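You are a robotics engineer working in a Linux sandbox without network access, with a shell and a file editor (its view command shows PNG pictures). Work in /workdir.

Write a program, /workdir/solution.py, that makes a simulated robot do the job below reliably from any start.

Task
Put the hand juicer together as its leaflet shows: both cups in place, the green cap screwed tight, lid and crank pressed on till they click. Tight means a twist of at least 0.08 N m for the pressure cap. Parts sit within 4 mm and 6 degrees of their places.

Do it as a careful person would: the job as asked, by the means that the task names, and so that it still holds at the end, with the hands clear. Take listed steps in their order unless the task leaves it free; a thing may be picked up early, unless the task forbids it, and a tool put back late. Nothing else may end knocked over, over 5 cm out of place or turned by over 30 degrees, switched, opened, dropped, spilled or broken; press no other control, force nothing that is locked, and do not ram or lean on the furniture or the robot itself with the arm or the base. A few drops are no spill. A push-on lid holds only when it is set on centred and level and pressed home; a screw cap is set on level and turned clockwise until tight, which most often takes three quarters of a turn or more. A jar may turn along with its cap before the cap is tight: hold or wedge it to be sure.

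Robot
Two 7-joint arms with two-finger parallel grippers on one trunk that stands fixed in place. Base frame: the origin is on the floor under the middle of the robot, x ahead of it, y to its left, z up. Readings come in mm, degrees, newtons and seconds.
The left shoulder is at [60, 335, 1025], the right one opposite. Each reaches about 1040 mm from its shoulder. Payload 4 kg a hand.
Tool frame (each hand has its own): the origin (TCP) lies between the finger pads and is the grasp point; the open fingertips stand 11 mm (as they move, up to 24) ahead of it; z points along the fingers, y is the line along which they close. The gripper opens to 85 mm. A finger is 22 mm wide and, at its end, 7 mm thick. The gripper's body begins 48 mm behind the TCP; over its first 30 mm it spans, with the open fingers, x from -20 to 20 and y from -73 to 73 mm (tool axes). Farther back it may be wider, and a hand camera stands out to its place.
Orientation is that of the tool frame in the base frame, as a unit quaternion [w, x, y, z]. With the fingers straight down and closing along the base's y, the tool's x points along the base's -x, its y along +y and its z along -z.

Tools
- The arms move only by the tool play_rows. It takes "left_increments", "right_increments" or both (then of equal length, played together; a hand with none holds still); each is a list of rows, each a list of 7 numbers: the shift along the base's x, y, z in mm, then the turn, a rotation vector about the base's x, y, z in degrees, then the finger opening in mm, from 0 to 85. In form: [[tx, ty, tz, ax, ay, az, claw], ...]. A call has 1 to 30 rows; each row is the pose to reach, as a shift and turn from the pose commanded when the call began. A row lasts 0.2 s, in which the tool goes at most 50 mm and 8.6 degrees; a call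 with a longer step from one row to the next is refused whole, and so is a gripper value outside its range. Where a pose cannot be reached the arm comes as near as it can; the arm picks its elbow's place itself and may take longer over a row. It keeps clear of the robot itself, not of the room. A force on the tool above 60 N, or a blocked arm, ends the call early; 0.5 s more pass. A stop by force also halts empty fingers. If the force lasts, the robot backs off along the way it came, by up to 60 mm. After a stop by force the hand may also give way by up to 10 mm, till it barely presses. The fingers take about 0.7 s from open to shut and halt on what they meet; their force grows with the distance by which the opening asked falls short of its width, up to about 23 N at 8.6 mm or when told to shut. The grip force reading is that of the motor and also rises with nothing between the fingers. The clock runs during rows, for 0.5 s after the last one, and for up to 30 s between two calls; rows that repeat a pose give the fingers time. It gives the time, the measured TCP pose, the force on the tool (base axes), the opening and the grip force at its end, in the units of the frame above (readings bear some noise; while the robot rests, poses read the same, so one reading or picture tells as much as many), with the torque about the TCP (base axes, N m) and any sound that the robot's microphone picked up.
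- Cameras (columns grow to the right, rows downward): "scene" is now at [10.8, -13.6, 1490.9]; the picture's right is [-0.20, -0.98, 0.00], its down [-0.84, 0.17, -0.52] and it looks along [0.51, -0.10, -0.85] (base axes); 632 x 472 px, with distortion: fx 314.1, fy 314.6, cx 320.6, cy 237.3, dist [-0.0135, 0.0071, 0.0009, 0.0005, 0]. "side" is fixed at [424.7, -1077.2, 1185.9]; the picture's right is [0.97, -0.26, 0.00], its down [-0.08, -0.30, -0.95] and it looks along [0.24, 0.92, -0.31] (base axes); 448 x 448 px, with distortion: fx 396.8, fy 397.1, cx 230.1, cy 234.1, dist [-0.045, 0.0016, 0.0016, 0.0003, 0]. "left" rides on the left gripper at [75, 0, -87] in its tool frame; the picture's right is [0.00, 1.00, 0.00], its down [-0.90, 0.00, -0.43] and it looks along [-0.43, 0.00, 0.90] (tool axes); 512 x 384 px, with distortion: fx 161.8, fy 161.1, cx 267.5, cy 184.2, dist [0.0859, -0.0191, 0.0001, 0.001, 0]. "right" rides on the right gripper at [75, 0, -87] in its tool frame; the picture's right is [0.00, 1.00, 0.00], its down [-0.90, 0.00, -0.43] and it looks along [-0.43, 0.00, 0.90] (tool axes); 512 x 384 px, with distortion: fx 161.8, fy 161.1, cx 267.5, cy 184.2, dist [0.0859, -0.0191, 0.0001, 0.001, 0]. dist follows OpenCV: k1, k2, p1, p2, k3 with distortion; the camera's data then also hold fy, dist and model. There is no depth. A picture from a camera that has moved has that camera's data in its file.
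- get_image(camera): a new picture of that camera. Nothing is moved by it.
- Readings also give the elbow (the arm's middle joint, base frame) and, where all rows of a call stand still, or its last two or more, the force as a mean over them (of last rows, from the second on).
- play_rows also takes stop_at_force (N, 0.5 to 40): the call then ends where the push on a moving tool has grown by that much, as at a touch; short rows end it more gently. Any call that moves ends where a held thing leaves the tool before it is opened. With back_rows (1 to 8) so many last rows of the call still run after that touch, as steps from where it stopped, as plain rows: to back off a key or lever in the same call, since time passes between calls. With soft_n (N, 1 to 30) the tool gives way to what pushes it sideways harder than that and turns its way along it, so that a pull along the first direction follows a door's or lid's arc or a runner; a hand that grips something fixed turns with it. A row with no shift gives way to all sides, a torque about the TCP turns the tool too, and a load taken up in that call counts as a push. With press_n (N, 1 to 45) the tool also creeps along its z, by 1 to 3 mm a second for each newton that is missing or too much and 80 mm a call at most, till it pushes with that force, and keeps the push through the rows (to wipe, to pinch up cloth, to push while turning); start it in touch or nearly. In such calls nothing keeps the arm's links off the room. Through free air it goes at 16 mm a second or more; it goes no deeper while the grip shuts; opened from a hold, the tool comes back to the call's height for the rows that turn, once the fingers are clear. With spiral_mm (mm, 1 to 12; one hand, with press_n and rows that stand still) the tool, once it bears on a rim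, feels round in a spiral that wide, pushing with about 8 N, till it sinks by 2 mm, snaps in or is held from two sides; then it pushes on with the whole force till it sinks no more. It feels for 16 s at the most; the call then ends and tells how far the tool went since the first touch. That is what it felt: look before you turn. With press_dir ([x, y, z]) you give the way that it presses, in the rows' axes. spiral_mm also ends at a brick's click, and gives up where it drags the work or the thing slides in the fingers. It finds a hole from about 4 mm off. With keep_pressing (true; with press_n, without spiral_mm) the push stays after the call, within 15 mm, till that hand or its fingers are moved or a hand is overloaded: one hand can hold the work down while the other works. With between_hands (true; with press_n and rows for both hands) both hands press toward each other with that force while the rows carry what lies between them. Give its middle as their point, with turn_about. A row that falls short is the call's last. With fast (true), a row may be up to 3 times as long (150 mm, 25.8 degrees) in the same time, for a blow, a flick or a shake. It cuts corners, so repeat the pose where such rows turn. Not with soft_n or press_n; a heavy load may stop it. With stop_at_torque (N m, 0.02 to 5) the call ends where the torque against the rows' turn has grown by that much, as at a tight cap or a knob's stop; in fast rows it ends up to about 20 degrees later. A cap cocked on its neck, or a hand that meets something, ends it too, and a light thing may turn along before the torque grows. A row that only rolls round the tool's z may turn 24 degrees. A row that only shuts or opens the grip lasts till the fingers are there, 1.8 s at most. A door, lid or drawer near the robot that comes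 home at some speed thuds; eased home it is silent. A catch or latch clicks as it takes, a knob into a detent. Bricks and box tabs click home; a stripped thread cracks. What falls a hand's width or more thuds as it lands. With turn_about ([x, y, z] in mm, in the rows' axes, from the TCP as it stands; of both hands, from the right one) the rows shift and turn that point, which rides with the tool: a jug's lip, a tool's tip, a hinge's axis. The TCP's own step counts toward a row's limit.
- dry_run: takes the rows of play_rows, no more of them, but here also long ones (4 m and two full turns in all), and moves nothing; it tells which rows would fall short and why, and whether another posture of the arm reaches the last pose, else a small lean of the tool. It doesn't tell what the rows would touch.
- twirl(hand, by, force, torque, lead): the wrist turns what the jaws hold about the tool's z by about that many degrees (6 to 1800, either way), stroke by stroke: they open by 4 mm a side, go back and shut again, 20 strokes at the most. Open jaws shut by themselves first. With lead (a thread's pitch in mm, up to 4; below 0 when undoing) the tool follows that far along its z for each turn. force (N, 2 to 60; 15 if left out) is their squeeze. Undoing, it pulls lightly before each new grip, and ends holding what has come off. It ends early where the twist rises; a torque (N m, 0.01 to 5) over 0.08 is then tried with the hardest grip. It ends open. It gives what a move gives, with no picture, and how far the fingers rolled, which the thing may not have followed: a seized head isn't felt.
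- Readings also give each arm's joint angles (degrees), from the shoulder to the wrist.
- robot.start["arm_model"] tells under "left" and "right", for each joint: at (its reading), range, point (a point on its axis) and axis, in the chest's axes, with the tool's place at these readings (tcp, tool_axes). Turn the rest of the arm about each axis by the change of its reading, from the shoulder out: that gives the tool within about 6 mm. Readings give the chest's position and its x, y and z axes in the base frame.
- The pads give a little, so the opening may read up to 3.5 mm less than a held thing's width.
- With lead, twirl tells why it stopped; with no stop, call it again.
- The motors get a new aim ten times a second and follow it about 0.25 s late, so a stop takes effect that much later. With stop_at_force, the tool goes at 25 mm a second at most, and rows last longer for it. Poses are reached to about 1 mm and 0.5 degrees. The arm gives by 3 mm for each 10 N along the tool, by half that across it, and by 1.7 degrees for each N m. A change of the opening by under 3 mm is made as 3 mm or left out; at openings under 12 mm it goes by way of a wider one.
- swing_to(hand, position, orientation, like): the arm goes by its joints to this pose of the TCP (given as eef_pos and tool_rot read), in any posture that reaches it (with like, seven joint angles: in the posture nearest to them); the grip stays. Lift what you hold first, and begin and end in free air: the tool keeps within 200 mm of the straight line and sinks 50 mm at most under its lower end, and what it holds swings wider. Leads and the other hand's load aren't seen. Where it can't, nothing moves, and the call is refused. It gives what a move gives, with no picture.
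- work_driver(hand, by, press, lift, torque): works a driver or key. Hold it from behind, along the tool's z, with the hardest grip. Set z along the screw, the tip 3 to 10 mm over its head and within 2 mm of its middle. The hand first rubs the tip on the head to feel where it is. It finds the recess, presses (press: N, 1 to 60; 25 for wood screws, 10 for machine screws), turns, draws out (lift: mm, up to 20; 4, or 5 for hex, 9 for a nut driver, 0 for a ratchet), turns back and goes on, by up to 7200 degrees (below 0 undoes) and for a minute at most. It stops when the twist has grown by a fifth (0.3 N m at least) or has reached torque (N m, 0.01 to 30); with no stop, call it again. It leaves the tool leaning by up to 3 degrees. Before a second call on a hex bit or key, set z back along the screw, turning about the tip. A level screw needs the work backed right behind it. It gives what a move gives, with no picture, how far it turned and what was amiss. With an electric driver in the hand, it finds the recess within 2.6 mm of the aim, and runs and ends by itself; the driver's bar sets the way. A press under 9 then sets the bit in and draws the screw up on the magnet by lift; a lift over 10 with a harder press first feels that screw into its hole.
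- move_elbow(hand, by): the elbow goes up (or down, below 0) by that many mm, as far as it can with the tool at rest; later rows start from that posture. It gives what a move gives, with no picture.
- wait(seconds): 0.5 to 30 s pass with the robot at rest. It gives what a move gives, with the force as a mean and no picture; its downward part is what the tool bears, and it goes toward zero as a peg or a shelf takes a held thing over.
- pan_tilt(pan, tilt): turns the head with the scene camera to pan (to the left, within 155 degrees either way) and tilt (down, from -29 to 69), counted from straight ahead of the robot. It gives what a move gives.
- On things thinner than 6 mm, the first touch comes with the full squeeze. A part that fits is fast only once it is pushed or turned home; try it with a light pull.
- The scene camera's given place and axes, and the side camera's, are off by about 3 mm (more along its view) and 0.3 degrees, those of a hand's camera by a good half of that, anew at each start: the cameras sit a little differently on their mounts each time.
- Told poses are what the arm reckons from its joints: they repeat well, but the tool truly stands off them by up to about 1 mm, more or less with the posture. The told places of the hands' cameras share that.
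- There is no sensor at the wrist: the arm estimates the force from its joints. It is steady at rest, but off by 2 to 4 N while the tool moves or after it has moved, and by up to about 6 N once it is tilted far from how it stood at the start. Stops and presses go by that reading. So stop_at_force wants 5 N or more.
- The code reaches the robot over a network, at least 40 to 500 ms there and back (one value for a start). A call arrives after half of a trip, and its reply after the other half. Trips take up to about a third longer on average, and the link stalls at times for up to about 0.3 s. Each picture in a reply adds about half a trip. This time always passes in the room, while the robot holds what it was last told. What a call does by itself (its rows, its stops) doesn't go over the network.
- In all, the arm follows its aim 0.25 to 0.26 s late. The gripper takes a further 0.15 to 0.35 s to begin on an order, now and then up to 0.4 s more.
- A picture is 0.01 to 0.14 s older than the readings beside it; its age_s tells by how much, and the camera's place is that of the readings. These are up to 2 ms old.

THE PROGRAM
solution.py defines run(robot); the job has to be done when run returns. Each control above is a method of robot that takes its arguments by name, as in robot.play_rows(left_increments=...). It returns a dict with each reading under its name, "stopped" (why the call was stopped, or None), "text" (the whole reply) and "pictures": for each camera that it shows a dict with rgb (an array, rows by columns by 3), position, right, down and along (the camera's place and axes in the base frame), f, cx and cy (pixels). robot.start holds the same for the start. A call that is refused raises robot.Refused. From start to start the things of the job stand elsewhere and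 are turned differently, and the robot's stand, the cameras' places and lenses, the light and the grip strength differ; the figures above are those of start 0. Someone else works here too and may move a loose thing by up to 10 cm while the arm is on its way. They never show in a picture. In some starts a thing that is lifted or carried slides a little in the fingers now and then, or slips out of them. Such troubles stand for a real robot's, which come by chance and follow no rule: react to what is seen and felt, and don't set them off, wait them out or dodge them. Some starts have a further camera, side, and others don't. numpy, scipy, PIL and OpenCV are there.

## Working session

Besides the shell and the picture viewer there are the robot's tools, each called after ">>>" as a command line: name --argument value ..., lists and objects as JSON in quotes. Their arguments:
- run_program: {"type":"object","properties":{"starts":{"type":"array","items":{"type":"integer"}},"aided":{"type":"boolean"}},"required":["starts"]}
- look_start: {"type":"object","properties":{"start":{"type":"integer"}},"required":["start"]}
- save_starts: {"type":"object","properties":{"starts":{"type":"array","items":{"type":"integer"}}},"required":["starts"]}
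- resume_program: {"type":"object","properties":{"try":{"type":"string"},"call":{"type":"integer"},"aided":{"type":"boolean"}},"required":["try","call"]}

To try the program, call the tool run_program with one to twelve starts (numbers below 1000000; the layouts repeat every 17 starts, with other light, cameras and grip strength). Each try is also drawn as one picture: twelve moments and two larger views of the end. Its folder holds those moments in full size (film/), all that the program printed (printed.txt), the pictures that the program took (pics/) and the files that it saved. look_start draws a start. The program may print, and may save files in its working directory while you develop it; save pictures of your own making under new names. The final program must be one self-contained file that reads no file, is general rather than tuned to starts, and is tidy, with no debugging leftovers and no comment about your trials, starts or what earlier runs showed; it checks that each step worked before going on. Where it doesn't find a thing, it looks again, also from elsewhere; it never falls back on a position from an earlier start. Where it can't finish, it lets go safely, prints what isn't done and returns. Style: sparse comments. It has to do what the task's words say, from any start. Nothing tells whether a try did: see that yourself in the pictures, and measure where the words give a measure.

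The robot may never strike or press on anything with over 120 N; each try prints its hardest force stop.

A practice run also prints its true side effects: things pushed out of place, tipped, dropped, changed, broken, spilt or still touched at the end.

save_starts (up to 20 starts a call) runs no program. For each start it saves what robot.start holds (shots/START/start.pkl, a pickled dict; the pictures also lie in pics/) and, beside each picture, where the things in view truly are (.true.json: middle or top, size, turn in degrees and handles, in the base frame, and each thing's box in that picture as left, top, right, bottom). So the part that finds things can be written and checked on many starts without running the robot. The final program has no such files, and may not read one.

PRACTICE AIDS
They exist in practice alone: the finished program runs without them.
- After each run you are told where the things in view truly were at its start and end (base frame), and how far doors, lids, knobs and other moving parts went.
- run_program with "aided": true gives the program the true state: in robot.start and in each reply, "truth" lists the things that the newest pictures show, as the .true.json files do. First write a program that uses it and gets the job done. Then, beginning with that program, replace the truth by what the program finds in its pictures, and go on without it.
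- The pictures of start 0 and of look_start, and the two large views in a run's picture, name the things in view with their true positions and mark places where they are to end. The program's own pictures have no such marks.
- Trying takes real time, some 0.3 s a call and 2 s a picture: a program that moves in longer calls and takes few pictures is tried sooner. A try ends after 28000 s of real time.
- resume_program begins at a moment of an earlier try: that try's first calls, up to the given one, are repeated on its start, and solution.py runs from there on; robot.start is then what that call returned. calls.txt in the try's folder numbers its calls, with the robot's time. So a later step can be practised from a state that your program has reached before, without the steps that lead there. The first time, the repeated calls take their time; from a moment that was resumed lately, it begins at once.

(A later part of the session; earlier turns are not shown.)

```bash
cd /workdir; cat dev/d_arm.py dev/e_find.py
```

```text
# ---------------------------------------------------------------- arms

UPPER_ARM, FOREARM, WRIST_TO_TCP, REACH = 420.8, 314.3, 309.5, 724.0
DOWN = frame(R=np.diag([-1.0, 1.0, -1.0]))
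LENS = vec(75, 0, -87)


class Trouble(Exception):
    pass


def pointing(p, yaw=0.0, lean=0.0):
    """A tool pose whose camera looks toward the heading yaw, with the fingers swung that way by lean."""
    return frame(p) @ rz(yaw) @ ry(-lean) @ DOWN


class Arm:
    def __init__(self, rig, side):
        self.rig, self.side = rig, side
        self.sign = 1 if side == "left" else -1
        self.shoulder = vec(*rig.now["chest position"]) + rig.robot.start["arm_model"][side]["point"][1]
        self.home = pointing((400, 470 * self.sign, 1030), 180)
        self.grip = 85.0

    def read(self, name):
        return self.rig.now[self.side + "_" + name]

    @property
    def other(self):
        return self.rig.arms[self.side == "left"]

    @property
    def pose(self):
        w, x, y, z = self.read("tool_rot")
        return frame(self.read("eef_pos"), Rotation.from_quat([x, y, z, w]).as_matrix())

    def forearm(self, p, z):
        """The forearm's direction for a tool at p that points along z, and the wrist's distance from the shoulder."""
        span = p - WRIST_TO_TCP * z - self.shoulder
        along, d = unit(span), np.clip(norm(span), 200, UPPER_ARM + FOREARM - 1)[..., None]
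        cosine = (FOREARM ** 2 + d * d - UPPER_ARM ** 2) / (2 * FOREARM * d)
        up = unit(UP - along * along[..., 2:])
        elbow = 0.94 * up + 0.34 * self.sign * np.cross(up, along)
        return along * cosine - elbow * np.sqrt(1 - cosine ** 2), norm(span)

    def posture(self, T):
        """Stretch in mm, wrist bend and wrist roll in degrees."""
        x, z = T[..., :3, 0], T[..., :3, 2]
        fore, reach = self.forearm(T[..., :3, 3], z)
        return reach, angle(fore, z), np.degrees(np.arctan2(dot(np.cross(fore, x), z), dot(fore, x)))

    def strain(self, T):
        """How awkward the poses are; infinite beyond the arm's range."""
        reach, bend, roll = self.posture(T)
        over = np.maximum([(reach - REACH) / 40 + 1, (380 - reach) / 80, (42 - bend) / 20, (bend - 95) / 15,
                           (np.abs(roll) - 110) / 40], 0)
        crossed = np.maximum(-self.sign * T[..., 1, 3], 0) / 300
        return np.where(over.max(0) > 1, np.inf, (over ** 2).sum(0) + crossed)

    def limb(self, T):
        """Points along the middle of hand, wrist and forearm."""
        p, z, t = T[:3, 3], T[:3, 2], np.linspace(0, 1, 8)[:, None]
        return np.vstack([p - z * (110 + t * (WRIST_TO_TCP - 110)), p - z * WRIST_TO_TCP - t * FOREARM * self.forearm(p, z)[0]])

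    def distance(self, T):
        return norm(self.limb(T)[:, None] - self.other.limb(self.other.pose)).min()

    def drawn_in(self, p, z):
        span = p - WRIST_TO_TCP * z - self.shoulder
        excess = norm(span[:2]) - np.sqrt(max(REACH ** 2 - span[2] ** 2, 1))
        return p - max(excess, 0) * unit(vec(*span[:2], 0))

    def raised(self, T, height):
        return frame(self.drawn_in(vec(*T[:2, 3], max(height, T[2, 3])), T[:3, 2]), T[:3, :3])

    def sweep(self, A, B):
        """Poses from A to B in which the wrist rolls without meeting its stop."""
        joint = self.sign * self.read("joint angles")[6]
        first, last = joint + wrap(self.posture(A)[2] - joint), self.posture(B)[2]
        count = int(max(apart(A, B)[0] / 25, angle(A[:3, 2], B[:3, 2]) / 8, abs(last - first) / 12)) + 2
        poses = []
        for t in np.linspace(0, 1, count)[1:-1]:
            between = A + t * (B - A)
            z = unit(between[:3, 2])
            p = self.drawn_in(between[:3, 3], z)
            y = unit(np.cross(z, self.forearm(p, z)[0]))
            poses.append(frame(p, np.c_[np.cross(y, z), y, z]) @ rz(first + t * (last - first)))
        return poses + [B]


def paced(start, poses, step=45.0, swing=8.0):
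    """Rows that pass evenly through poses, no longer than step and swing."""
    knots = [start] + list(poses)
    cost = np.cumsum([0] + [max(d / step, a / swing, 1e-6) for d, a in map(apart, knots, knots[1:])])
    rows = []
    for c in np.linspace(0, cost[-1], int(np.ceil(cost[-1])) + 1)[1:]:
        i = min(np.searchsorted(cost, c), len(knots) - 1)
        rows.append(blend(knots[i - 1], knots[i], (c - cost[i - 1]) / (cost[i] - cost[i - 1])))
    return rows


class Rig:
    def __init__(self, robot):
        self.robot, self.now = robot, robot.start
        self.arms = [Arm(self, side) for side in HANDS]

    def call(self, name, **options):
        self.now = {**self.now, "heard": None, **getattr(self.robot, name)(**options)}
        return self.now

    def play(self, paths, **options):
        """Moves the arms through their rows of poses; returns why it was stopped, if it was."""
        count = max(map(len, paths.values()))
        starts = {arm: arm.pose for arm in paths}
        for first in range(0, count, 30):
            rows = {}
            for arm, path in paths.items():
                A, part = starts[arm], [path[min(i, len(path) - 1)] for i in range(first, min(count, first + 30))]
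                rows[arm.side + "_increments"] = [
                    np.r_[T[:3, 3] - A[:3, 3], turn_of(T[:3, :3] @ A[:3, :3].T), arm.grip].tolist() for T in part]
                starts[arm] = part[-1]
            if self.call("play_rows", **rows, **options)["stopped"]:
                break
        return self.now["stopped"]

    def go(self, arm, poses, step=45.0, swing=8.0, **options):
        return self.play({arm: paced(arm.pose, poses, step, swing) + [poses[-1]]}, **options)

    def roll(self, arm, degrees, step=20.0, **options):
        turns = np.linspace(0, degrees, int(abs(degrees) / step) + 2)[1:]
        return self.play({arm: [arm.pose @ rz(a) for a in turns]}, **options)

    def set_grip(self, arm, opening):
        arm.grip = float(np.clip(opening, 0, 85))
        self.play({arm: [arm.pose] * 2})
        return arm.read("opening")


# ---------------------------------------------------------------- finding things

LOOSE, CELL = (8, 8, 6, 12, 12, 12), 4.0
UNLIKE = {"green": ("grey", "pale", "black", "orange", None), "orange": ("grey", "pale", "black", "steel", None),
          "brown": ("grey", "pale"), "black": ("pale",), "steel": ("pale",)}


def tilt_of(T):
    return angle(T[:3, 2], UP)


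def floor_plan(height):
    return np.mgrid[150:1200:CELL, -780:780:CELL, height:height + 0.5][..., 0].transpose(1, 2, 0)


def mosaic(views, grid, layers):
    """For the places of a grid, the weighted sums of the values and of the masks that layers gives for each view."""
    found, seen = np.zeros((2,) + grid.shape[:2])
    for view in views:
        (values, mask), uv = layers(view), view.project(grid)
        weight = np.minimum(1, (2 * view.focal[0] / norm(grid - view.eye)) ** 2) * unit(view.eye - grid)[..., 2] ** 2
        found += sample(values * mask, uv) * weight
        seen += sample(mask, uv) * weight
    return found, seen


class World:
    """Where each thing is believed to be."""

    def __init__(self):
        self.poses, self.table, self.fallen = {}, None, set()

    def others(self, *without):
        return [(SHAPES[n], T) for n, T in self.poses.items() if n not in without]

    def middle(self, name):
        return apply(self.poses[name], SHAPES[name].middle)

    def ground(self, points, margin=0.0):
        def over(name):
            local = np.abs(apply(inv(self.poses[name]), points)[..., :2])
            return (local < SHAPES[name].solids[0].half[:2] + margin).all(-1)

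        return np.where(over("stand"), BOARD_Z + DECK, np.where(over("board"), BOARD_Z, TABLE_Z))

    def level_at(self, points, name):
        """The height at which that part would rest, be it on the stand's drum or on what stands there."""
        middle, height = self.poses["stand"][:2, 3], self.ground(points)
        height = np.where(norm(points[..., :2] - middle) < 76, BOARD_Z + DRUM, height)
        for other, radius, top in (("bowl", 52, 5), ("seal", 20, 9), ("strainer", 40, 4), ("lid", 59, 26)):
            if other != name and other in self.poses and norm(self.poses[other][:2, 3] - middle) < 10:
                height = np.where(norm(points[..., :2] - middle) < radius, self.poses[other][2, 3] + top, height)
        return height

    def rested(self, name, T):
        hull = apply(T, SHAPES[name].hull)
        return shift(z=self.level_at(hull.mean(0), name) - hull[:, 2].min()) @ T

    def find_fixture(self, name, view, xs, ys, yaws, z, lean=0.0):
        shape, others = SHAPES[name], self.others(name, "board")
        tries = [scan(shape, shift(x, y, z) @ rz(yaw) @ ry(lean), [view], (), 60, 6, False)
                 for x in xs for y in ys for yaw in yaws]
        poses = [fit(shape, T, [view], (20, 20, 0, 0, 0, 6), others, (5, 4, 3, 2, 1.5))
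                 for _, T in sorted(tries, key=lambda t: -t[0])[:8]]
        score, T = max(((support(shape, T, [view], others)[0], T) for T in poses), key=lambda t: t[0])
        if score > 0.3:
            self.poses[name] = T
        return score > 0.3

    def find_stand(self, view):
        return self.find_fixture("stand", view, range(380, 800, 110), range(-330, 340, 110), range(-180, 0, 9), BOARD_Z)

    def refit(self, name, views, radius=18):
        """Finds a level thing again near where it was."""
        shape, others = SHAPES[name], self.others(name, "board")
        tries = [scan(shape, frame(self.poses[name][:3, 3]) @ rz(a) @ frame(R=self.poses[name][:3, :3]), views, others, radius, 2, False)
                 for a in np.arange(-4, 4.1, 1)]
        self.poses[name] = fit(shape, max(tries, key=lambda t: t[0])[1], views, (3, 3, 0, 0, 0, 1), others, (3, 2, 1.5, 1.2))

    def find_surroundings(self, views):
        """From an overview whose first picture is the head's: the cameras' mounts, the stand, the leaflet, the board."""
        head, stand = views[0], SHAPES["stand"]
        first = self.poses["stand"]
        calibrate(views[1:], stand, first, np.zeros(6), 0.0)
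        self.refit("stand", views[1:])
        head.mount[:3, 3] += (self.poses["stand"] - first)[:3, 3] @ head.pose[:3, :3]
        T = calibrate(views, stand, self.poses["stand"], (3, 3, 0.5, 0, 0, 1), 0.1)
        pin = Shape(stand.solids[3], gap=2)
        self.poses["stand"] = max((T, T @ rz(180)), key=lambda T: support(pin, T, views)[0])
        if self.find_fixture("leaflet", head, range(700, 1000, 110), range(-550, 560, 110), range(-20, 21, 4), TABLE_Z, LEAFLET_LEAN):
            self.refit("leaflet", views)
        self.poses["board"] = self.find_slab(SHAPES["board"], views, lambda v: v.tones[..., 1], range(-110, -70))
        self.refit("board", views, 8)
        for view in views:
            view.balance(self.poses["board"])
        self.table = self.find_slab(TABLE, views, lambda v: np.clip(v.tones[..., 0] - v.tones[..., 2], -0.3, 0.3), range(-96, -83))

    def find_ring(self, views):
        """The low wooden ring on the board is no part, but nothing may be set down on it."""
        spots = apply(self.poses["board"], np.mgrid[-360:361:90, -135:136:90, 12:13].reshape(3, -1).T)
        shape, others = SHAPES["ring"], self.others("ring", "board")
        tries = [scan(shape, frame(p), self.nearest(views, p, others), others, 45, 2.5, False) for p in spots]
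        poses = [fit(shape, T, views, (3, 3, 0, 0, 0, 0), others) for _, T in sorted(tries, key=lambda t: -t[0])[:4]]
        score, T = max(((support(shape, T, views, others)[0], T) for T in poses), key=lambda t: t[0])
        if score > 0.25:
            self.poses["ring"] = T
        return score

    def find_slab(self, shape, views, measure, yaws):
        """The pose near the stand in which the measure drops most across the slab's outline."""
        grid = floor_plan(TABLE_Z + shape.middle[2])
        found, seen = mosaic(views, grid, lambda v: (measure(v), v.free))
        offsets, tries = np.mgrid[-110:111, -165:166, 0:1][..., 0].transpose(1, 2, 0) * CELL, []
        known = np.minimum(seen * 3, 1)
        for yaw in yaws:
            edge = (np.abs(apply(rz(-yaw), offsets)) - shape.solids[0].half)[..., :2].max(-1)
            inside, outside = (cv2.filter2D(found / (seen + 1e-6) * known, -1, 1.0 * band) / (cv2.filter2D(known, -1, 1.0 * band) + 1e-6)
                               for band in (np.abs(edge + 7) < 7, np.abs(edge - 7) < 7))
            contrast = np.where(norm(grid - self.poses["stand"][:3, 3]) < 300, inside - outside, -np.inf)
            tries.append((contrast.max(), shift(*grid.reshape(-1, 3)[contrast.argmax(), :2], TABLE_Z) @ rz(yaw)))
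        return max(tries, key=lambda t: t[0])[1]

    def odd_colour(self, view, name):
        """How much more of the part's colour the pixels have than board or table, and which of them count."""
        colour = LOOKS[name].colour
        table, board, taken = np.zeros((3,) + view.free.shape, np.uint8)
        view.paint(table, apply(self.table, TABLE.skin))
        view.paint(board, apply(self.poses["board"], SHAPES["board"].skin))
        for other, T in self.others(name, "board"):
            for solid, corners in zip(other.solids, other.corners):
                if other is SHAPES["leaflet"] or solid.colour not in UNLIKE.get(colour, ()):
                    view.paint(taken, apply(T, filled(corners) if len(corners) == 8 else corners))
        mask = view.free * table * (1 - cv2.dilate(taken, np.ones((5, 5), np.uint8)))
        like = view.like(colour)
        usual = [np.median(like[part]) if part.any() else 0 for part in (mask * board > 0, mask * (1 - board) > 0)]
        return like - np.where(board, *usual).astype(np.float32), mask

    def spots(self, name, views):
        """Places where the part's colour stands out all round and no known thing accounts for it, the best first."""
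        colour, radius, _ = LOOKS[name]
        shape = SHAPES[name]
        grid = floor_plan(0)
        grid[..., 2] = self.level_at(grid, name) + 0.8 * shape.skin[shape.colours == colour, 2].mean()
        found, seen = mosaic(views, grid, lambda v: self.odd_colour(v, name))
        found, seen = (cv2.GaussianBlur(x, (0, 0), 0.5 * radius / CELL) for x in (found, seen))
        level, reach = found / (seen + 0.2), (1.6 * radius + 10) / CELL
        around = [np.roll(level, np.round(reach * vec(np.cos(a), np.sin(a))).astype(int), (0, 1)) for a in np.arange(8) * np.pi / 4]
        peaks = level - np.maximum(np.sort(around, 0)[-3], 0)
        peaks[peaks < cv2.dilate(peaks, np.ones((11, 11), np.uint8))] = 0
        order = np.argsort(-peaks.ravel())[:8]
        return [grid.reshape(-1, 3)[i] for i in order if peaks.ravel()[i] > max(0.01, 0.15 * peaks.max())]

    def anchor(self, name):
        shape = SHAPES[name]
        return shape.skin[shape.colours == LOOKS[name].colour].mean(0)

    def rests(self, name, spot):
        shape = SHAPES[name]
        turns = np.linspace(0, 360, int(np.clip(shape.radius * 0.6, 12, 72)), endpoint=False)
        for tilt in LOOKS[name].tilts:
            if tilt < 180 or name in self.fallen:
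                for yaw in turns if tilt % 180 or shape.keyed else (0,):
                    T = rz(yaw) @ ry(tilt)
                    yield tilt, self.rested(name, frame(spot - apply(T, self.anchor(name))) @ T)

    def tipped(self, name, T):
        """The pose T tipped over the board's edge, if it is near one."""
        shape, board = SHAPES[name], self.poses["board"]
        middle = apply(inv(board) @ T, shape.middle)
        for k, half in enumerate((410, 165)):
            if abs(abs(middle[k]) - half) < 0.8 * shape.radius:
                outward = board[:3, k] * np.sign(middle[k])
                for tilt in (12, 25):
                    P = nudged(T, np.r_[0, 0, 0, np.cross(UP, outward) * tilt], shape.middle)
                    yield shift(z=TABLE_Z + 2 - apply(P, shape.hull)[:, 2].min()) @ P

    def crowded(self, name, T):
        """Whether the pose T reaches into another thing, or into or behind the leaflet."""
        skin = apply(T, SHAPES[name].skin[::3])
        if "leaflet" in self.poses:
            p = apply(inv(self.poses["leaflet"]), skin)
            if ((p[:, 0] > 4) & (np.abs(p[:, 1]) < 210)).mean() > 0.05:
                return True
        return any((shape.distance(apply(inv(P), skin)) < -4).mean() > 0.1 for shape, P in self.others(name)
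                   if norm(apply(P, shape.middle) - skin[0]) < shape.radius + 2 * SHAPES[name].radius)

    def score(self, name, T, views):
        shape, others = SHAPES[name], self.others(name)
        return support(shape, T, views, others)[0] * np.sqrt(colouring(shape, T, views, others))

    def settle(self, name, T, views, reaches=(5, 4, 3, 2, 1.5, 1.2)):
        """Fits a loose part's pose; one that is nearly upright on the board or table is made exactly so."""
        shape, others = SHAPES[name], self.others(name)
        T = fit(shape, T, views, LOOSE[:5] + (12 * shape.keyed,), others, reaches, T[:3, :3])
        level = self.rested(name, frame(T[:3, 3]) @ rz(heading(T[:3, 0])))
        if tilt_of(T) < 12 and abs(level[2, 3] - T[2, 3]) < 5:
            level = shift(*(apply(T, shape.middle) - apply(level, shape.middle))[:2]) @ level
            level = fit(shape, level, views, (4, 4, 0.3, 0, 0, 4 * shape.keyed), others, reaches[-3:])
            if support(shape, level, views, others)[0] > 0.92 * support(shape, T, views, others)[0]:
                return level
        return T

    @staticmethod
    def nearest(views, spot, others):
        return sorted((v for v in views if v.shows(spot, others)), key=lambda v: norm(v.eye - spot) / v.focal[0])[:5]

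    def search_at(self, name, spot, views):
        """Poses for a loose part near the spot, each with its score."""
        shape, others = SHAPES[name], self.others(name)
        near, tries = self.nearest(views, spot, others), {}
        for tilt, T in self.rests(name, spot) if near else ():
            tries.setdefault(tilt, []).append(scan(shape, T, near[:4], others, 21, 3))
        best, found = max([s for group in tries.values() for s, _ in group], default=0), []
        for group in tries.values():
            for s, T in sorted(group, key=lambda t: -t[0])[:3]:
                if s > max(0.5 * best, 0.02):
                    starts = [self.rested(name, T)] + [scan(shape, P, near[:4], others, 12, 3)[1] for P in self.tipped(name, T)]
                    found += [self.settle(name, P, near) for P in starts]
        return [(self.score(name, T, near), T) for T in found if not self.crowded(name, T)]

    def search(self, name, views, spots=()):
        """The best pose for a loose part where its colour shows or at the given spots, with its score."""
        found = [(0.0, None)]
        for spot in self.spots(name, views) + list(spots):
            found += self.search_at(name, spot, views)
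            if max(s for s, _ in found) > 0.48:
                break
        return max(found, key=lambda t: t[0])

    def anchored(self, name, point, views):
        """Refits a level thing about a point of it, and gives the views shifted so that each agrees with the result."""
        def refitted(seen_in, freedom):
            return fit(shape, self.poses[name], seen_in, freedom, self.others(name), (3, 2, 1.5, 1.2),
                       pivot=apply(inv(self.poses[name]), point), focus=70)

        shape = SHAPES[name]
        self.poses[name] = refitted(views, (1.5, 1.5, 0.15, 0, 0, 0.5 * (shape.keyed and name != "stand")))
        return [v.shifted((self.poses[name] - refitted([v], (0.7, 0.7, 0.7, 0, 0, 0)))[:3, 3]) for v in views]
```

```bash
cd /workdir; cat dev/f_plan.py dev/g_job.py dev/z_dev.py
```

```text
# ---------------------------------------------------------------- planning

# Where a part is gripped: the axis and height, the width there, how far the fingertips reach past, a wall's radius.
Hold = namedtuple("Hold", "at height width depth radius", defaults=[0.0])
AXIS = (0, 0)
HOLDS = {
    "pulp cup": [Hold(AXIS, 48, 56.5, 12), Hold(AXIS, 34, 55, 8)],
    "juice cup": [Hold(AXIS, 48, 56.5, 12), Hold(AXIS, 34, 55, 8)],
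    "bowl": [Hold(AXIS, 62, 10, 12), Hold(AXIS, 64, 4, 9, 55.5)],
    "cap": [Hold(AXIS, 11, 29, 4), Hold(AXIS, 14, 29, 2.5)],
    "seal": [Hold(AXIS, 5, 39, 3)],
    "strainer": [Hold(AXIS, 67, 4.5, 4, 43.5), Hold(AXIS, 24, 64, 8)],
    "auger": [Hold(AXIS, 122, 13.8, 12), Hold(AXIS, 85, 13.8, 4)],
    "lid": [Hold((0, CHUTE_Y), 45, 32.5, 9)],
    "pusher": [Hold(AXIS, 34, 33.6, 4)],
    "crank": [Hold(AXIS, 13, 25, 8), Hold((0, KNOB_Y), 33, 22.5, 7)],
}
LEANS = (0, 8, 16, 24, 35, 45, 55, 70, 90)
Grasp = namedtuple("Grasp", "hold lean kind point tool")
Plan = namedtuple("Plan", "cost arm grasp opening goal")


@functools.lru_cache(None)
def grasps(name):
    found = []
    for (i, hold), lean, azimuth in itertools.product(enumerate(HOLDS[name]), sorted({s * a for a in LEANS for s in (-1, 1)}), range(0, 360, 15)):
        point = shift(*hold.at, hold.height) @ rz(azimuth) @ shift(y=hold.radius)
        for flip in (0, 180) if hold.radius else (0,):
            tool = point @ DOWN @ rz(flip) @ ry(lean) @ shift(z=hold.depth - tip_of(hold.width))
            found.append(Grasp(hold, lean, (i, lean, flip), point[:3, 3], tool))
    return found


def backed(T, distance):
    return T @ shift(z=-distance)


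def shortfall(gap, least, ample):
    return np.inf if gap < least else 3 * (max(ample - gap, 0) / (ample - least)) ** 2


class Planner:
    """Chooses grasps, places, viewpoints and routes among the things of the world, less the one being handled."""

    def __init__(self, rig, world, name=None):
        self.rig, self.world, self.name = rig, world, name
        self.cloud = np.vstack([apply(T, shape.cloud) for shape, T in world.others(name, "board")])

    def floor_gap(self, points):
        return (points[:, 2] - self.world.ground(points, 4)).min()

    def hand_over_floor(self, T, opening):
        return self.floor_gap(apply(T, np.vstack(hand_pieces(opening))))

    def load_gap(self, P, cloud):
        shape = SHAPES[self.name]
        near = apply(inv(P), cloud[norm(cloud - apply(P, shape.middle)) < shape.radius + 25])
        return shape.distance(near).min(initial=30)

    def room(self, arm, T, load=None):
        """The least gap round a hand at T, and round the part that it holds at the pose load in its own frame."""
        cloud = np.vstack([self.cloud, apply(arm.other.pose, hand_cloud())])
        gaps = [hand_gaps(T, arm.read("opening"), cloud).min(), self.hand_over_floor(T, arm.read("opening"))]
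        if load is not None:
            gaps += [self.load_gap(T @ load, cloud), self.floor_gap(apply(T @ load, SHAPES[self.name].hull))]
        return min(gaps)

    def route(self, arm, B, load=None):
        """Poses that lead up, across and down to B, as low as is safe."""
        A, best = arm.pose, (0.0, None)
        for rise in range(0, 400, 25):
            top = min(A[2, 3], B[2, 3]) + rise
            a, b = arm.raised(A, top), arm.raised(B, top)
            across = [a] + arm.sweep(a, b)
            gap = np.inf
            for T in across[::2] + across[1::2]:
                gap = min(gap, self.room(arm, T, load))
                if gap <= best[0]:
                    break
            else:
                up, down = ([arm.raised(E, z) for z in np.arange(E[2, 3] + 30, top, 30)] for E in (A, B))
                best = gap, up + across + down[::-1] + [B]
                if gap > 18:
                    break
        if best[0] < 4:
            raise Trouble("there is no clear way for the %s hand" % arm.side)
        return best[1]

    def viewpoint(self, arms, target, size, distance, slopes=(20, 40), earlier=(), avoid=None):
        """The arm and tool pose for a good look at the target from a new side."""
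        upward = np.clip(30 - np.degrees(np.arctan(size / distance)), 0, 14)
        sights = np.array([frame(target) @ rz(a) @ ry(180 - s) @ shift(z=-distance) for a in range(0, 360, 30) for s in slopes])
        aims = np.array([rz(roll) @ inv(frame(LENS) @ ry(-upward) @ rx(side)) for roll in range(0, 360, 30) for side in (-25, 0, 25)])
        ways, poses = sights[:, :3, 2], sights[:, None] @ aims
        probes = target + 0.5 * min(size, 30) * vec((1, 0, 1), (-1, 0, 1), (0, 1, 1), (0, -1, 1))
        others = self.world.others(self.name, "board")
        sight = 2.5 * np.maximum(ways[:, 0], 0) + [4 * covered(probes, S[:3, 3], others).mean() for S in sights]
        for eye in earlier:
            sight += np.maximum(60 - angle(ways, target - eye), 0) / 8
        costs = np.array([sight[:, None] + arm.strain(poses) + angle(poses[..., :3, 2], -UP) / 30
                          + norm(poses[..., :3, 3] - arm.pose[:3, 3]) / 400
                          + np.abs(arm.posture(poses)[2] - arm.posture(arm.pose)[2]) / 150 for arm in arms])
        for index in np.argsort(costs, None)[:min(300, np.isfinite(costs).sum())]:
            k, i, j = np.unravel_index(index, costs.shape)
            arm, T = arms[k], poses[i, j]
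            line = target - ways[i] * np.arange(25, distance, 8)[:, None]
            if (arm.distance(T) > 150 and hand_gaps(arm.other.pose, arm.other.read("opening"), line).min() > 8 and self.room(arm, T) > 20
                    and (avoid is None or hand_gaps(T, 85, avoid).min() > 20)):
                return arm, T
        return None, None

    def at_part(self, P, grasp):
        """The tool's pose for this grasp of the part at P, lifted as need be to keep the fingers off the floor."""
        T = P @ grasp.tool
        return shift(z=max(0, 1.5 - self.hand_over_floor(T, grasp.hold.width))) @ T

    def pick_cost(self, arm, P, grasp):
        """What it costs to take the part at P this way, and the opening to come with."""
        T, width = self.at_part(P, grasp), grasp.hold.width
        touch, own = apply(inv(T) @ P, grasp.point), apply(P, SHAPES[self.name].cloud)
        closed = hand_gaps(T, width, own, 5)
        if tip_of(width) - touch[2] < 2 or abs(touch[0]) > 7 or closed[:2].min() < -2.5 or closed[2:].min() < 0.3:
            return np.inf, None
        way_in = [T, backed(T, 22), backed(T, 45)] + [arm.raised(backed(T, 45), T[2, 3] + z) for z in (75, 120)]
        best = np.inf, None
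        for spare, price in ((22, 0), (12, 1)):
            opening = min(width + spare, 85)
            cost = price + shortfall(min(hand_gaps(Q, opening, own, 5).min() for Q in way_in[:3]), 2, 4.5)
            cost += shortfall(self.hand_over_floor(T, opening), 0.8, 1.2) + 0.3 * arm.strain(way_in[2])
            for Q in way_in:
                if cost < best[0]:
                    cost += shortfall(hand_gaps(Q, opening, self.cloud, 12).min(), 2.5, 10) / 2
            if cost < best[0]:
                best = cost, opening
            if best[0] < 1:
                break
        return best[0] + norm(T[:3, 3] - (P @ grasp.tool)[:3, 3]) / 4, best[1]

    def put_cost(self, arm, P, grasp, entry):
        T, width = self.at_part(P, grasp), grasp.hold.width
        cost = shortfall(-norm(T[:3, 3] - (P @ grasp.tool)[:3, 3]), -2.5, 0)
        cost += arm.strain(shift(z=entry) @ T) + 0.3 * arm.strain(backed(T, 45))
        for Q, spare in ((T, 10), (T, 0), (backed(T, 22), 10), (backed(T, 45), 10), (shift(z=entry / 2) @ T, 0), (shift(z=entry) @ T, 0)):
            if cost < np.inf:
                cost += shortfall(hand_gaps(Q, width + spare, self.cloud, 12).min(), 1.2, 8) / 3
        return cost

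    def plan(self, goals, prices, entry, fitting, arms=None, extra=lambda goal: 0.0):
        """The cheapest way to bring the part to one of the goal poses by a grasp for which fitting gives a price."""
        P, goals, options = self.world.poses[self.name], np.array(goals), []
        usable = [g for g in grasps(self.name) if fitting(g) < np.inf]
        tools = P @ np.array([g.tool for g in usable])
        for arm in arms or self.rig.arms:
            costs = arm.strain(tools) + np.maximum(angle(tools[:, :3, 2], -UP) - 45, 0) / 10
            options += [(c + fitting(g), arm, g) for c, g in zip(costs, usable) if c < np.inf]
        best, extra, put = Plan(25.0, None, None, None, None), functools.lru_cache(None)(lambda i, f=extra: f(goals[i])), {}
        for cost, arm, grasp in sorted(options, key=lambda o: o[0]):
            strains = arm.strain(goals @ grasp.tool) + prices
            if cost + strains.min() >= best.cost:
                continue
            more, opening = self.pick_cost(arm, P, grasp)
            for i in np.argsort(strains)[:40]:
                total = cost + more + strains[i]
                if total >= best.cost:
                    break
                key = arm, grasp.kind, (goals[i] @ grasp.tool).round(1).tobytes()
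                if key not in put:
                    put[key] = self.put_cost(arm, goals[i], grasp, entry)
                total += put[key]
                if total < best.cost and total + extra(i) < best.cost:
                    best = Plan(total + extra(i), arm, grasp, opening, goals[i])
        return best if best.arm else None

    def free_places(self, R):
        """Poses on open parts of the board for the part turned by R and then to any heading, with their prices."""
        shape, stand = SHAPES[self.name], self.world.poses["stand"][:3, 3]
        size = norm((apply(R, shape.hull - shape.middle))[:, :2]).max()
        grid = np.mgrid[-390:391:30, -135:136:30, 12:13].reshape(3, -1).T
        grid = apply(self.world.poses["board"], grid[(np.abs(grid[:, :2]) + size < (405, 160)).all(1)])
        gaps = cKDTree(self.cloud[:, :2]).query(grid[:, :2])[0] - size
        prices = (np.maximum(70 - gaps, 0) / 25 + np.abs(grid[:, 0] - 470) / 200 + np.abs(grid[:, 1] - stand[1]) / 200
                  + norm(grid - self.world.middle(self.name)) / 600)
        chosen = []
        for i in np.argsort(prices):
            if gaps[i] > 12 and len(chosen) < 8 and all(norm(grid[i] - grid[j]) > 55 for j in chosen):
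                chosen.append(i)
        goals = [self.world.rested(self.name, frame(grid[i]) @ rz(a) @ R @ frame(-shape.middle)) for i in chosen for a in range(0, 360, 30)]
        return goals, np.repeat(prices[chosen], 12)


# ---------------------------------------------------------------- the job

# For each part, in the leaflet's order: what guides it, its pose on that, and from how high it is led in.
Seat = namedtuple("Seat", "base pose entry short", defaults=[0.0])
SEATS = {
    "pulp cup": Seat("stand", shift(-CUP_X, 0, DECK), 6),
    "juice cup": Seat("stand", shift(CUP_X, 0, DECK), 6),
    "bowl": Seat("stand", shift(z=DRUM), 20),
    "cap": Seat("bowl", shift(STUD_X, 0, 29), 8),
    "seal": Seat("bowl", shift(z=5), 75, 33),
    "strainer": Seat("bowl", shift(z=14), 66, 0),
    "auger": Seat("bowl", shift(z=18), 62),
    "lid": Seat("bowl", shift(z=68), 92),
    "pusher": Seat("lid", shift(0, CHUTE_Y, 26.3), 28),
    "crank": Seat("auger", shift(z=126), 16),
}


class Job:
    def __init__(self, robot):
        self.rig, self.world = Rig(robot), World()
        self.mounts = {camera: np.eye(4) for camera in HANDS + ("scene",)}
        self.done = []

    # Looking

    def picture(self, arm=None):
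        camera = arm.side if arm else "scene"
        picture = self.rig.call("get_image", camera=camera)["pictures"][camera]
        strangers = [(a.pose, a.read("opening")) for a in self.rig.arms if a is not arm]
        view = View(picture, self.mounts[camera], arm and arm.pose, arm and arm.read("opening"), strangers)
        return view.balance(self.world.poses["board"]) if "board" in self.world.poses else view

    def glide(self, poses):
        """Moves both hands at once, high above everything."""
        if self.rig.play({arm: paced(arm.pose, arm.sweep(arm.pose, T)) + [T] for arm, T in poses.items()}):
            raise Trouble("the arms were stopped: " + self.rig.now["stopped"])

    def overview(self):
        """Pictures of the whole board from the head and from both hands."""
        def eyes_at(x, y, side):
            T = pointing((0, 0, 0), 180, -12)
            return {arm: frame(vec(x, y + arm.sign * side, 1035) - apply(T, LENS)) @ T for arm in self.rig.arms}

        self.glide(eyes_at(480, 0, 470))
        self.rig.call("pan_tilt", pan=0, tilt=50)
        views = [self.picture()]
        if "stand" not in self.world.poses and not self.world.find_stand(views[0]):
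            raise Trouble("the stand is not to be seen")
        x, y = self.world.poses["stand"][:2, 3]
        for dx, side in ((-170, 370), (-170, 130), (-20, 130), (-20, 370), (130, 370), (130, 130)):
            self.glide(eyes_at(x + dx, y, side))
            views += [self.picture(arm) for arm in self.rig.arms]
        self.glide({arm: arm.home for arm in self.rig.arms})
        return views

    def survey(self):
        world, views = self.world, self.overview()
        world.find_surroundings(views)
        for name in LOOKS:
            score, T = world.search(name, views)
            if T is not None:
                world.poses[name] = T

    def close_views(self, name, count=2):
        """Pictures of a part from close by and from different sides."""
        size, target, views, arms = SHAPES[name].radius, self.world.middle(name), [], self.rig.arms
        self.park(min(arms, key=lambda arm: arm.sign * target[1]))
        for _ in range(count):
            planner = Planner(self.rig, self.world)
            planner.name = name
            arm, T = planner.viewpoint(arms, target, size, 150 + size, earlier=[v.eye for v in views])
            if arm:
                self.park(arm.other)
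                self.travel(arm, T)
                views.append(self.picture(arm))
                arms = [arm]
        return views

    def locate(self, name):
        world = self.world
        views = self.close_views(name)
        colour = SHAPES[name].colours == LOOKS[name][0]
        found = world.search_at(name, apply(world.poses[name], SHAPES[name].skin[colour].mean(0)), views)
        T = world.settle(name, world.poses[name], views)
        score, world.poses[name] = max(found + [(world.score(name, T, views), T)], key=lambda t: t[0])
        note("located", name, score=score)
        return views

    # Moving

    def travel(self, arm, T, name=None, load=None):
        if self.rig.go(arm, Planner(self.rig, self.world, name).route(arm, T, load)):
            raise Trouble("the %s arm was stopped: %s" % (arm.side, self.rig.now["stopped"]))

    def park(self, arm):
        if apart(arm.pose, arm.home)[0] > 20:
            self.travel(arm, arm.home)

    def ease(self, arm, T, step=5.0, force=7):
        """Moves straight to T till it touches something; returns the way left."""
        self.rig.go(arm, [T], step, 2.0, stop_at_force=force)
        return apart(arm.pose, T)[0]

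    # Handling

    def seat_of(self, name):
        return self.world.poses[SEATS[name].base] @ SEATS[name].pose

    def choose(self, name):
        """A plan that takes the part to its seat, or else one step nearer to a pose from which that can be done."""
        planner, P = Planner(self.rig, self.world, name), self.world.poses[name]
        seat = self.seat_of(name) @ shift(z=SEATS[name].short)
        goals = [seat] if SHAPES[name].keyed else [seat @ rz(a) for a in range(0, 360, 15)]
        steepest = 0 if name == "cap" else 24
        plan = planner.plan(goals, 0, SEATS[name].entry - SEATS[name].short + 8, lambda g: abs(g.lean) / 10 if g.kind[0] == 0 and abs(g.lean) <= steepest else np.inf)
        if plan:
            return plan, True
        plan = planner.plan(*planner.free_places(np.eye(4)), 30, lambda g: 0.5 * g.kind[0] + abs(g.lean) / 50)
        if plan:
            return plan, False
        raise Trouble("there is no way to take the " + name)

    def pick(self, name, plan, views):
        arm, grasp, world, shape = plan.arm, plan.grasp, self.world, SHAPES[name]
        planner = Planner(self.rig, world, name)
        self.park(arm.other)
        self.rig.set_grip(arm, plan.opening)
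        self.travel(arm, backed(planner.at_part(world.poses[name], grasp), 45))
        view = self.picture(arm)
        world.poses[name] = fit(shape, world.poses[name], views + [view], (1.5, 1.5, 0.3, 0.3, 0.3, 1.5 * shape.keyed), world.others(name), (2, 1.5, 1.2))
        note("pregrasp", name, score=world.score(name, world.poses[name], [view]))
        T = planner.at_part(world.poses[name], grasp)
        self.rig.go(arm, [backed(T, 40)])
        if self.ease(arm, T) > 2:
            raise Trouble("the hand met something on its way to the " + name)
        width = self.rig.set_grip(arm, 0)
        note("gripped", name, width=width, expected=grasp.hold.width)
        if not -5 < width - grasp.hold.width < 6 or width < 2:
            raise Trouble("the %s is not in the fingers" % name)
        load = inv(T) @ world.poses[name]
        self.rig.go(arm, [arm.raised(T, T[2, 3] + 25)], 8)
        return load

    def in_hand(self, name, arm, grasp, load, views):
        """The held part's pose in the tool frame, from these pictures."""
        shape, T = SHAPES[name], arm.pose
        P = fit(shape, T @ load, views, (2, 1, 2, 1, 3, 1), self.world.others(name), (4, 3, 2, 1.5, 1.2), T[:3, :3], grasp.point)
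        self.world.poses[name] = P
        note("in hand", name, support=support(shape, P, views, self.world.others(name)), moved=np.r_[apply(inv(T) @ P, grasp.point) - apply(load, grasp.point), turn_of((inv(T) @ P @ inv(load))[:3, :3])])
        return inv(T) @ P

    def let_go(self, name, arm, load):
        self.world.poses[name] = arm.pose @ load
        self.rig.set_grip(arm, arm.read("opening") + 11)
        self.rig.go(arm, [backed(arm.pose, 45)], 12)
        arm.grip = 85.0

    def set_down(self, name, plan, load):
        arm = plan.arm
        T = plan.goal @ inv(load)
        self.travel(arm, shift(z=25) @ T, name, load)
        load = self.in_hand(name, arm, plan.grasp, load, [self.picture(arm)])
        T = plan.goal @ inv(load)
        T = shift(z=max(-0.5, 1 - Planner(self.rig, self.world, name).hand_over_floor(T, arm.read("opening")))) @ T
        self.rig.go(arm, [shift(z=10) @ T], 10)
        self.ease(arm, T, 1.5)
        self.let_go(name, arm, load)

    def aim(self, name, load, plan):
        """The tool's pose that puts the held part on its seat."""
        seat = self.seat_of(name)
        if not SHAPES[name].keyed:
            seat = seat @ rz(heading((inv(seat) @ plan.goal)[:3, 0]))
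        return seat @ inv(load)

    def insert(self, name, plan, load):
        arm, world, (base, _, entry, short) = plan.arm, self.world, SEATS[name]
        self.travel(arm, shift(z=entry + 8) @ self.aim(name, load, plan), name, load)
        world.poses[name] = arm.pose @ load
        views = [self.picture(arm)]
        below = np.vstack([apply(shift(z=-d) @ arm.pose, hand_cloud()) for d in (entry / 2, entry + 8)])
        watcher, T = Planner(self.rig, world).viewpoint([arm.other], world.poses[name][:3, 3], 45, 230, (55, 70), [views[0].eye], below)
        if watcher:
            self.travel(watcher, T)
            views.append(self.picture(watcher))
        load = self.in_hand(name, arm, plan.grasp, load, views)
        world.poses[base] = fit(SHAPES[base], world.poses[base], views, (1, 1, 0.3, 0, 0, 0.7 * SHAPES[base].keyed), world.others(base), (3, 2, 1.5, 1.2))
        note("base", base)
        T = self.aim(name, load, plan)
        self.rig.go(arm, [shift(z=entry + 4) @ T], 5)
        peek(self, watcher)
        end = shift(z=short or -1.0+(name=='cap')) @ T
        left = self.ease(arm, shift(z=max(entry - 12, 0)) @ T, 1.2)
        if not self.rig.now["stopped"] and entry > 12:
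            left = self.ease(arm, end, 3)
        note("lowered", name, left=left, height=arm.pose[2, 3] - T[2, 3],  force=arm.read("ft_force"))
        peek(self, watcher)
        checkpoint(self, name + "_in", load=load, side=arm.side)
        if name=="cap": return
        self.let_go(name, arm, load)
        peek(self, watcher)
        world.poses[name] = self.seat_of(name)
        self.park(arm.other)
        note("seated", name)

    def install(self, name):
        for _ in range(4):
            views = self.locate(name)
            plan, final = self.choose(name)
            note("plan", name, arm=plan.arm.side, kind=plan.grasp.kind, cost=plan.cost, final=final, opening=plan.opening, goal=plan.goal[:3, 3])
            load = self.pick(name, plan, views)
            load = self.in_hand(name, plan.arm, plan.grasp, load, [self.picture(plan.arm)])
            if final:
                return self.insert(name, plan, load)
            self.set_down(name, plan, load)


def run(robot):
    job = Job(robot)
    job.survey()
    for name in SEATS:
        checkpoint(job, name)
        job.install(name)


# ---------------------------------------------------------------- DEV ONLY
import pickle, time as _time
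TN={'bowl':'juicer bowl','lid':'juicer lid','seal':'seal ring','cap':'pressure cap','stand':'juicer stand','board':'juicer board','leaflet':'juicer leaflet'}
DEV=dict(calls=0,truth={},job=None,log=[])
_call=Rig.call
def _dev_call(self,name,**o):
    r=_call(self,name,**o); DEV['calls']+=1
    tr=r.pop('truth',None); tr=tr['things'] if isinstance(tr,dict) else tr
    for t in tr or (): DEV['truth'][t['name']]=dict(t,call=DEV['calls'])
    if name=='get_image':
        c=o['camera']; j=DEV['job']
        DEV['log'].append(dict(call=DEV['calls'],camera=c,pic=r['pictures'][c],hands={a.side:(a.pose,a.read('opening')) for a in self.arms},truth=dict(DEV['truth']),poses=dict(j.world.poses),mounts=copy.deepcopy(j.mounts)))
    if r['stopped']: print('   [%d] stopped: %s'%(DEV['calls'],str(r['stopped'])[:90]))
    for line in r['text'].split('\n'):
        if any(w in line.lower() for w in ('sound','heard','short','click')): print('   [%d] %s'%(DEV['calls'],line[:200]))
    return r
Rig.call=_dev_call
_init=Job.__init__
def _dev_init(self,robot): _init(self,robot); DEV['job']=self
Job.__init__=_dev_init
def _fmt(v):
    if isinstance(v,(float,np.floating)): return '%.2f'%v
    if isinstance(v,(np.ndarray,list,tuple)): return '['+' '.join('%.1f'%x if isinstance(x,(float,np.floating)) and abs(x)>=1 else _fmt(x) for x in v)+']'
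    return str(v)
def _err(name):
    t=DEV['truth'].get(TN.get(name,name)); P=DEV['job'].world.poses.get(name)
    if t is None or P is None: return ''
    h=SHAPES[name].hull; e=apply(P,(h.min(0)+h.max(0))/2)-t['centre']
    return 'err[%.1f %.1f %.1f] tilt %.0f:%s'%(*e,tilt_of(P),t.get('tilt'))+(' yaw %.1f'%wrap(heading(P[:3,0])-t['yaw']) if SHAPES[name].keyed and tilt_of(P)<20 else '')+(' (old)' if t['call']<DEV['calls']-1 else '')
def note(what,name,**k):
    print('%d %.0fs %s %s: %s %s'%(DEV['calls'],DEV['job'].rig.now['time'],what,name,' '.join('%s=%s'%(a,_fmt(b)) for a,b in k.items()),_err(name)),flush=True)
def peek(job,arm):
    if arm: job.picture(arm)
def checkpoint(job,tag,**k):
    pickle.dump(dict(calls=DEV['calls'],poses=job.world.poses,mounts=job.mounts,done=job.done,table=job.world.table,grips=[a.grip for a in job.rig.arms],shoulders=[a.shoulder for a in job.rig.arms],**k),open('ck_%s.pkl'%tag.replace(' ','_'),'wb'))
def restore(robot,path):
    c=pickle.load(open(path,'rb'))
    if 'arm_model' not in robot.start: robot.start['arm_model']=pickle.load(open('/workdir/shots/0/start.pkl','rb'))['arm_model']
    job=Job(robot); job.world.poses=c['poses']; job.mounts=c['mounts']; job.done=c['done']; job.world.table=c['table']; DEV['calls']=c['calls']
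    for a,g,s in zip(job.rig.arms,c['grips'],c['shoulders']): a.grip,a.shoulder=g,s
    return job,c
_run=run
def run(robot):
    try: (globals().get('experiment') or _run)(robot)
    except Exception:
        import traceback; print(traceback.format_exc()[-900:])
    finally:
        for l in DEV['log']: l['pic']=dict(l['pic'],rgb=cv2.imencode('.png',l['pic']['rgb'])[1])
        pickle.dump(DEV['log'],open('log.pkl','wb'))
def from_truth(job,name):
    t=DEV['truth'][TN.get(name,name)]; h=SHAPES[name].hull; m=(h.min(0)+h.max(0))/2; R=rz(t['yaw'])
    job.world.poses[name]=frame(vec(*t['centre'][:2],t['foot_top_z'][0])-apply(R,m*vec(1,1,0)))@R
def tshow(*names):
    print('   ',DEV['calls'],' | '.join('%s %s y%d t%d z%s'%(n,_fmt(t['centre'][:2]),t['yaw'],t['tilt'],t['foot_top_z'][0]) for n in names for t in [DEV['truth'][TN.get(n,n)]]),flush=True)
```

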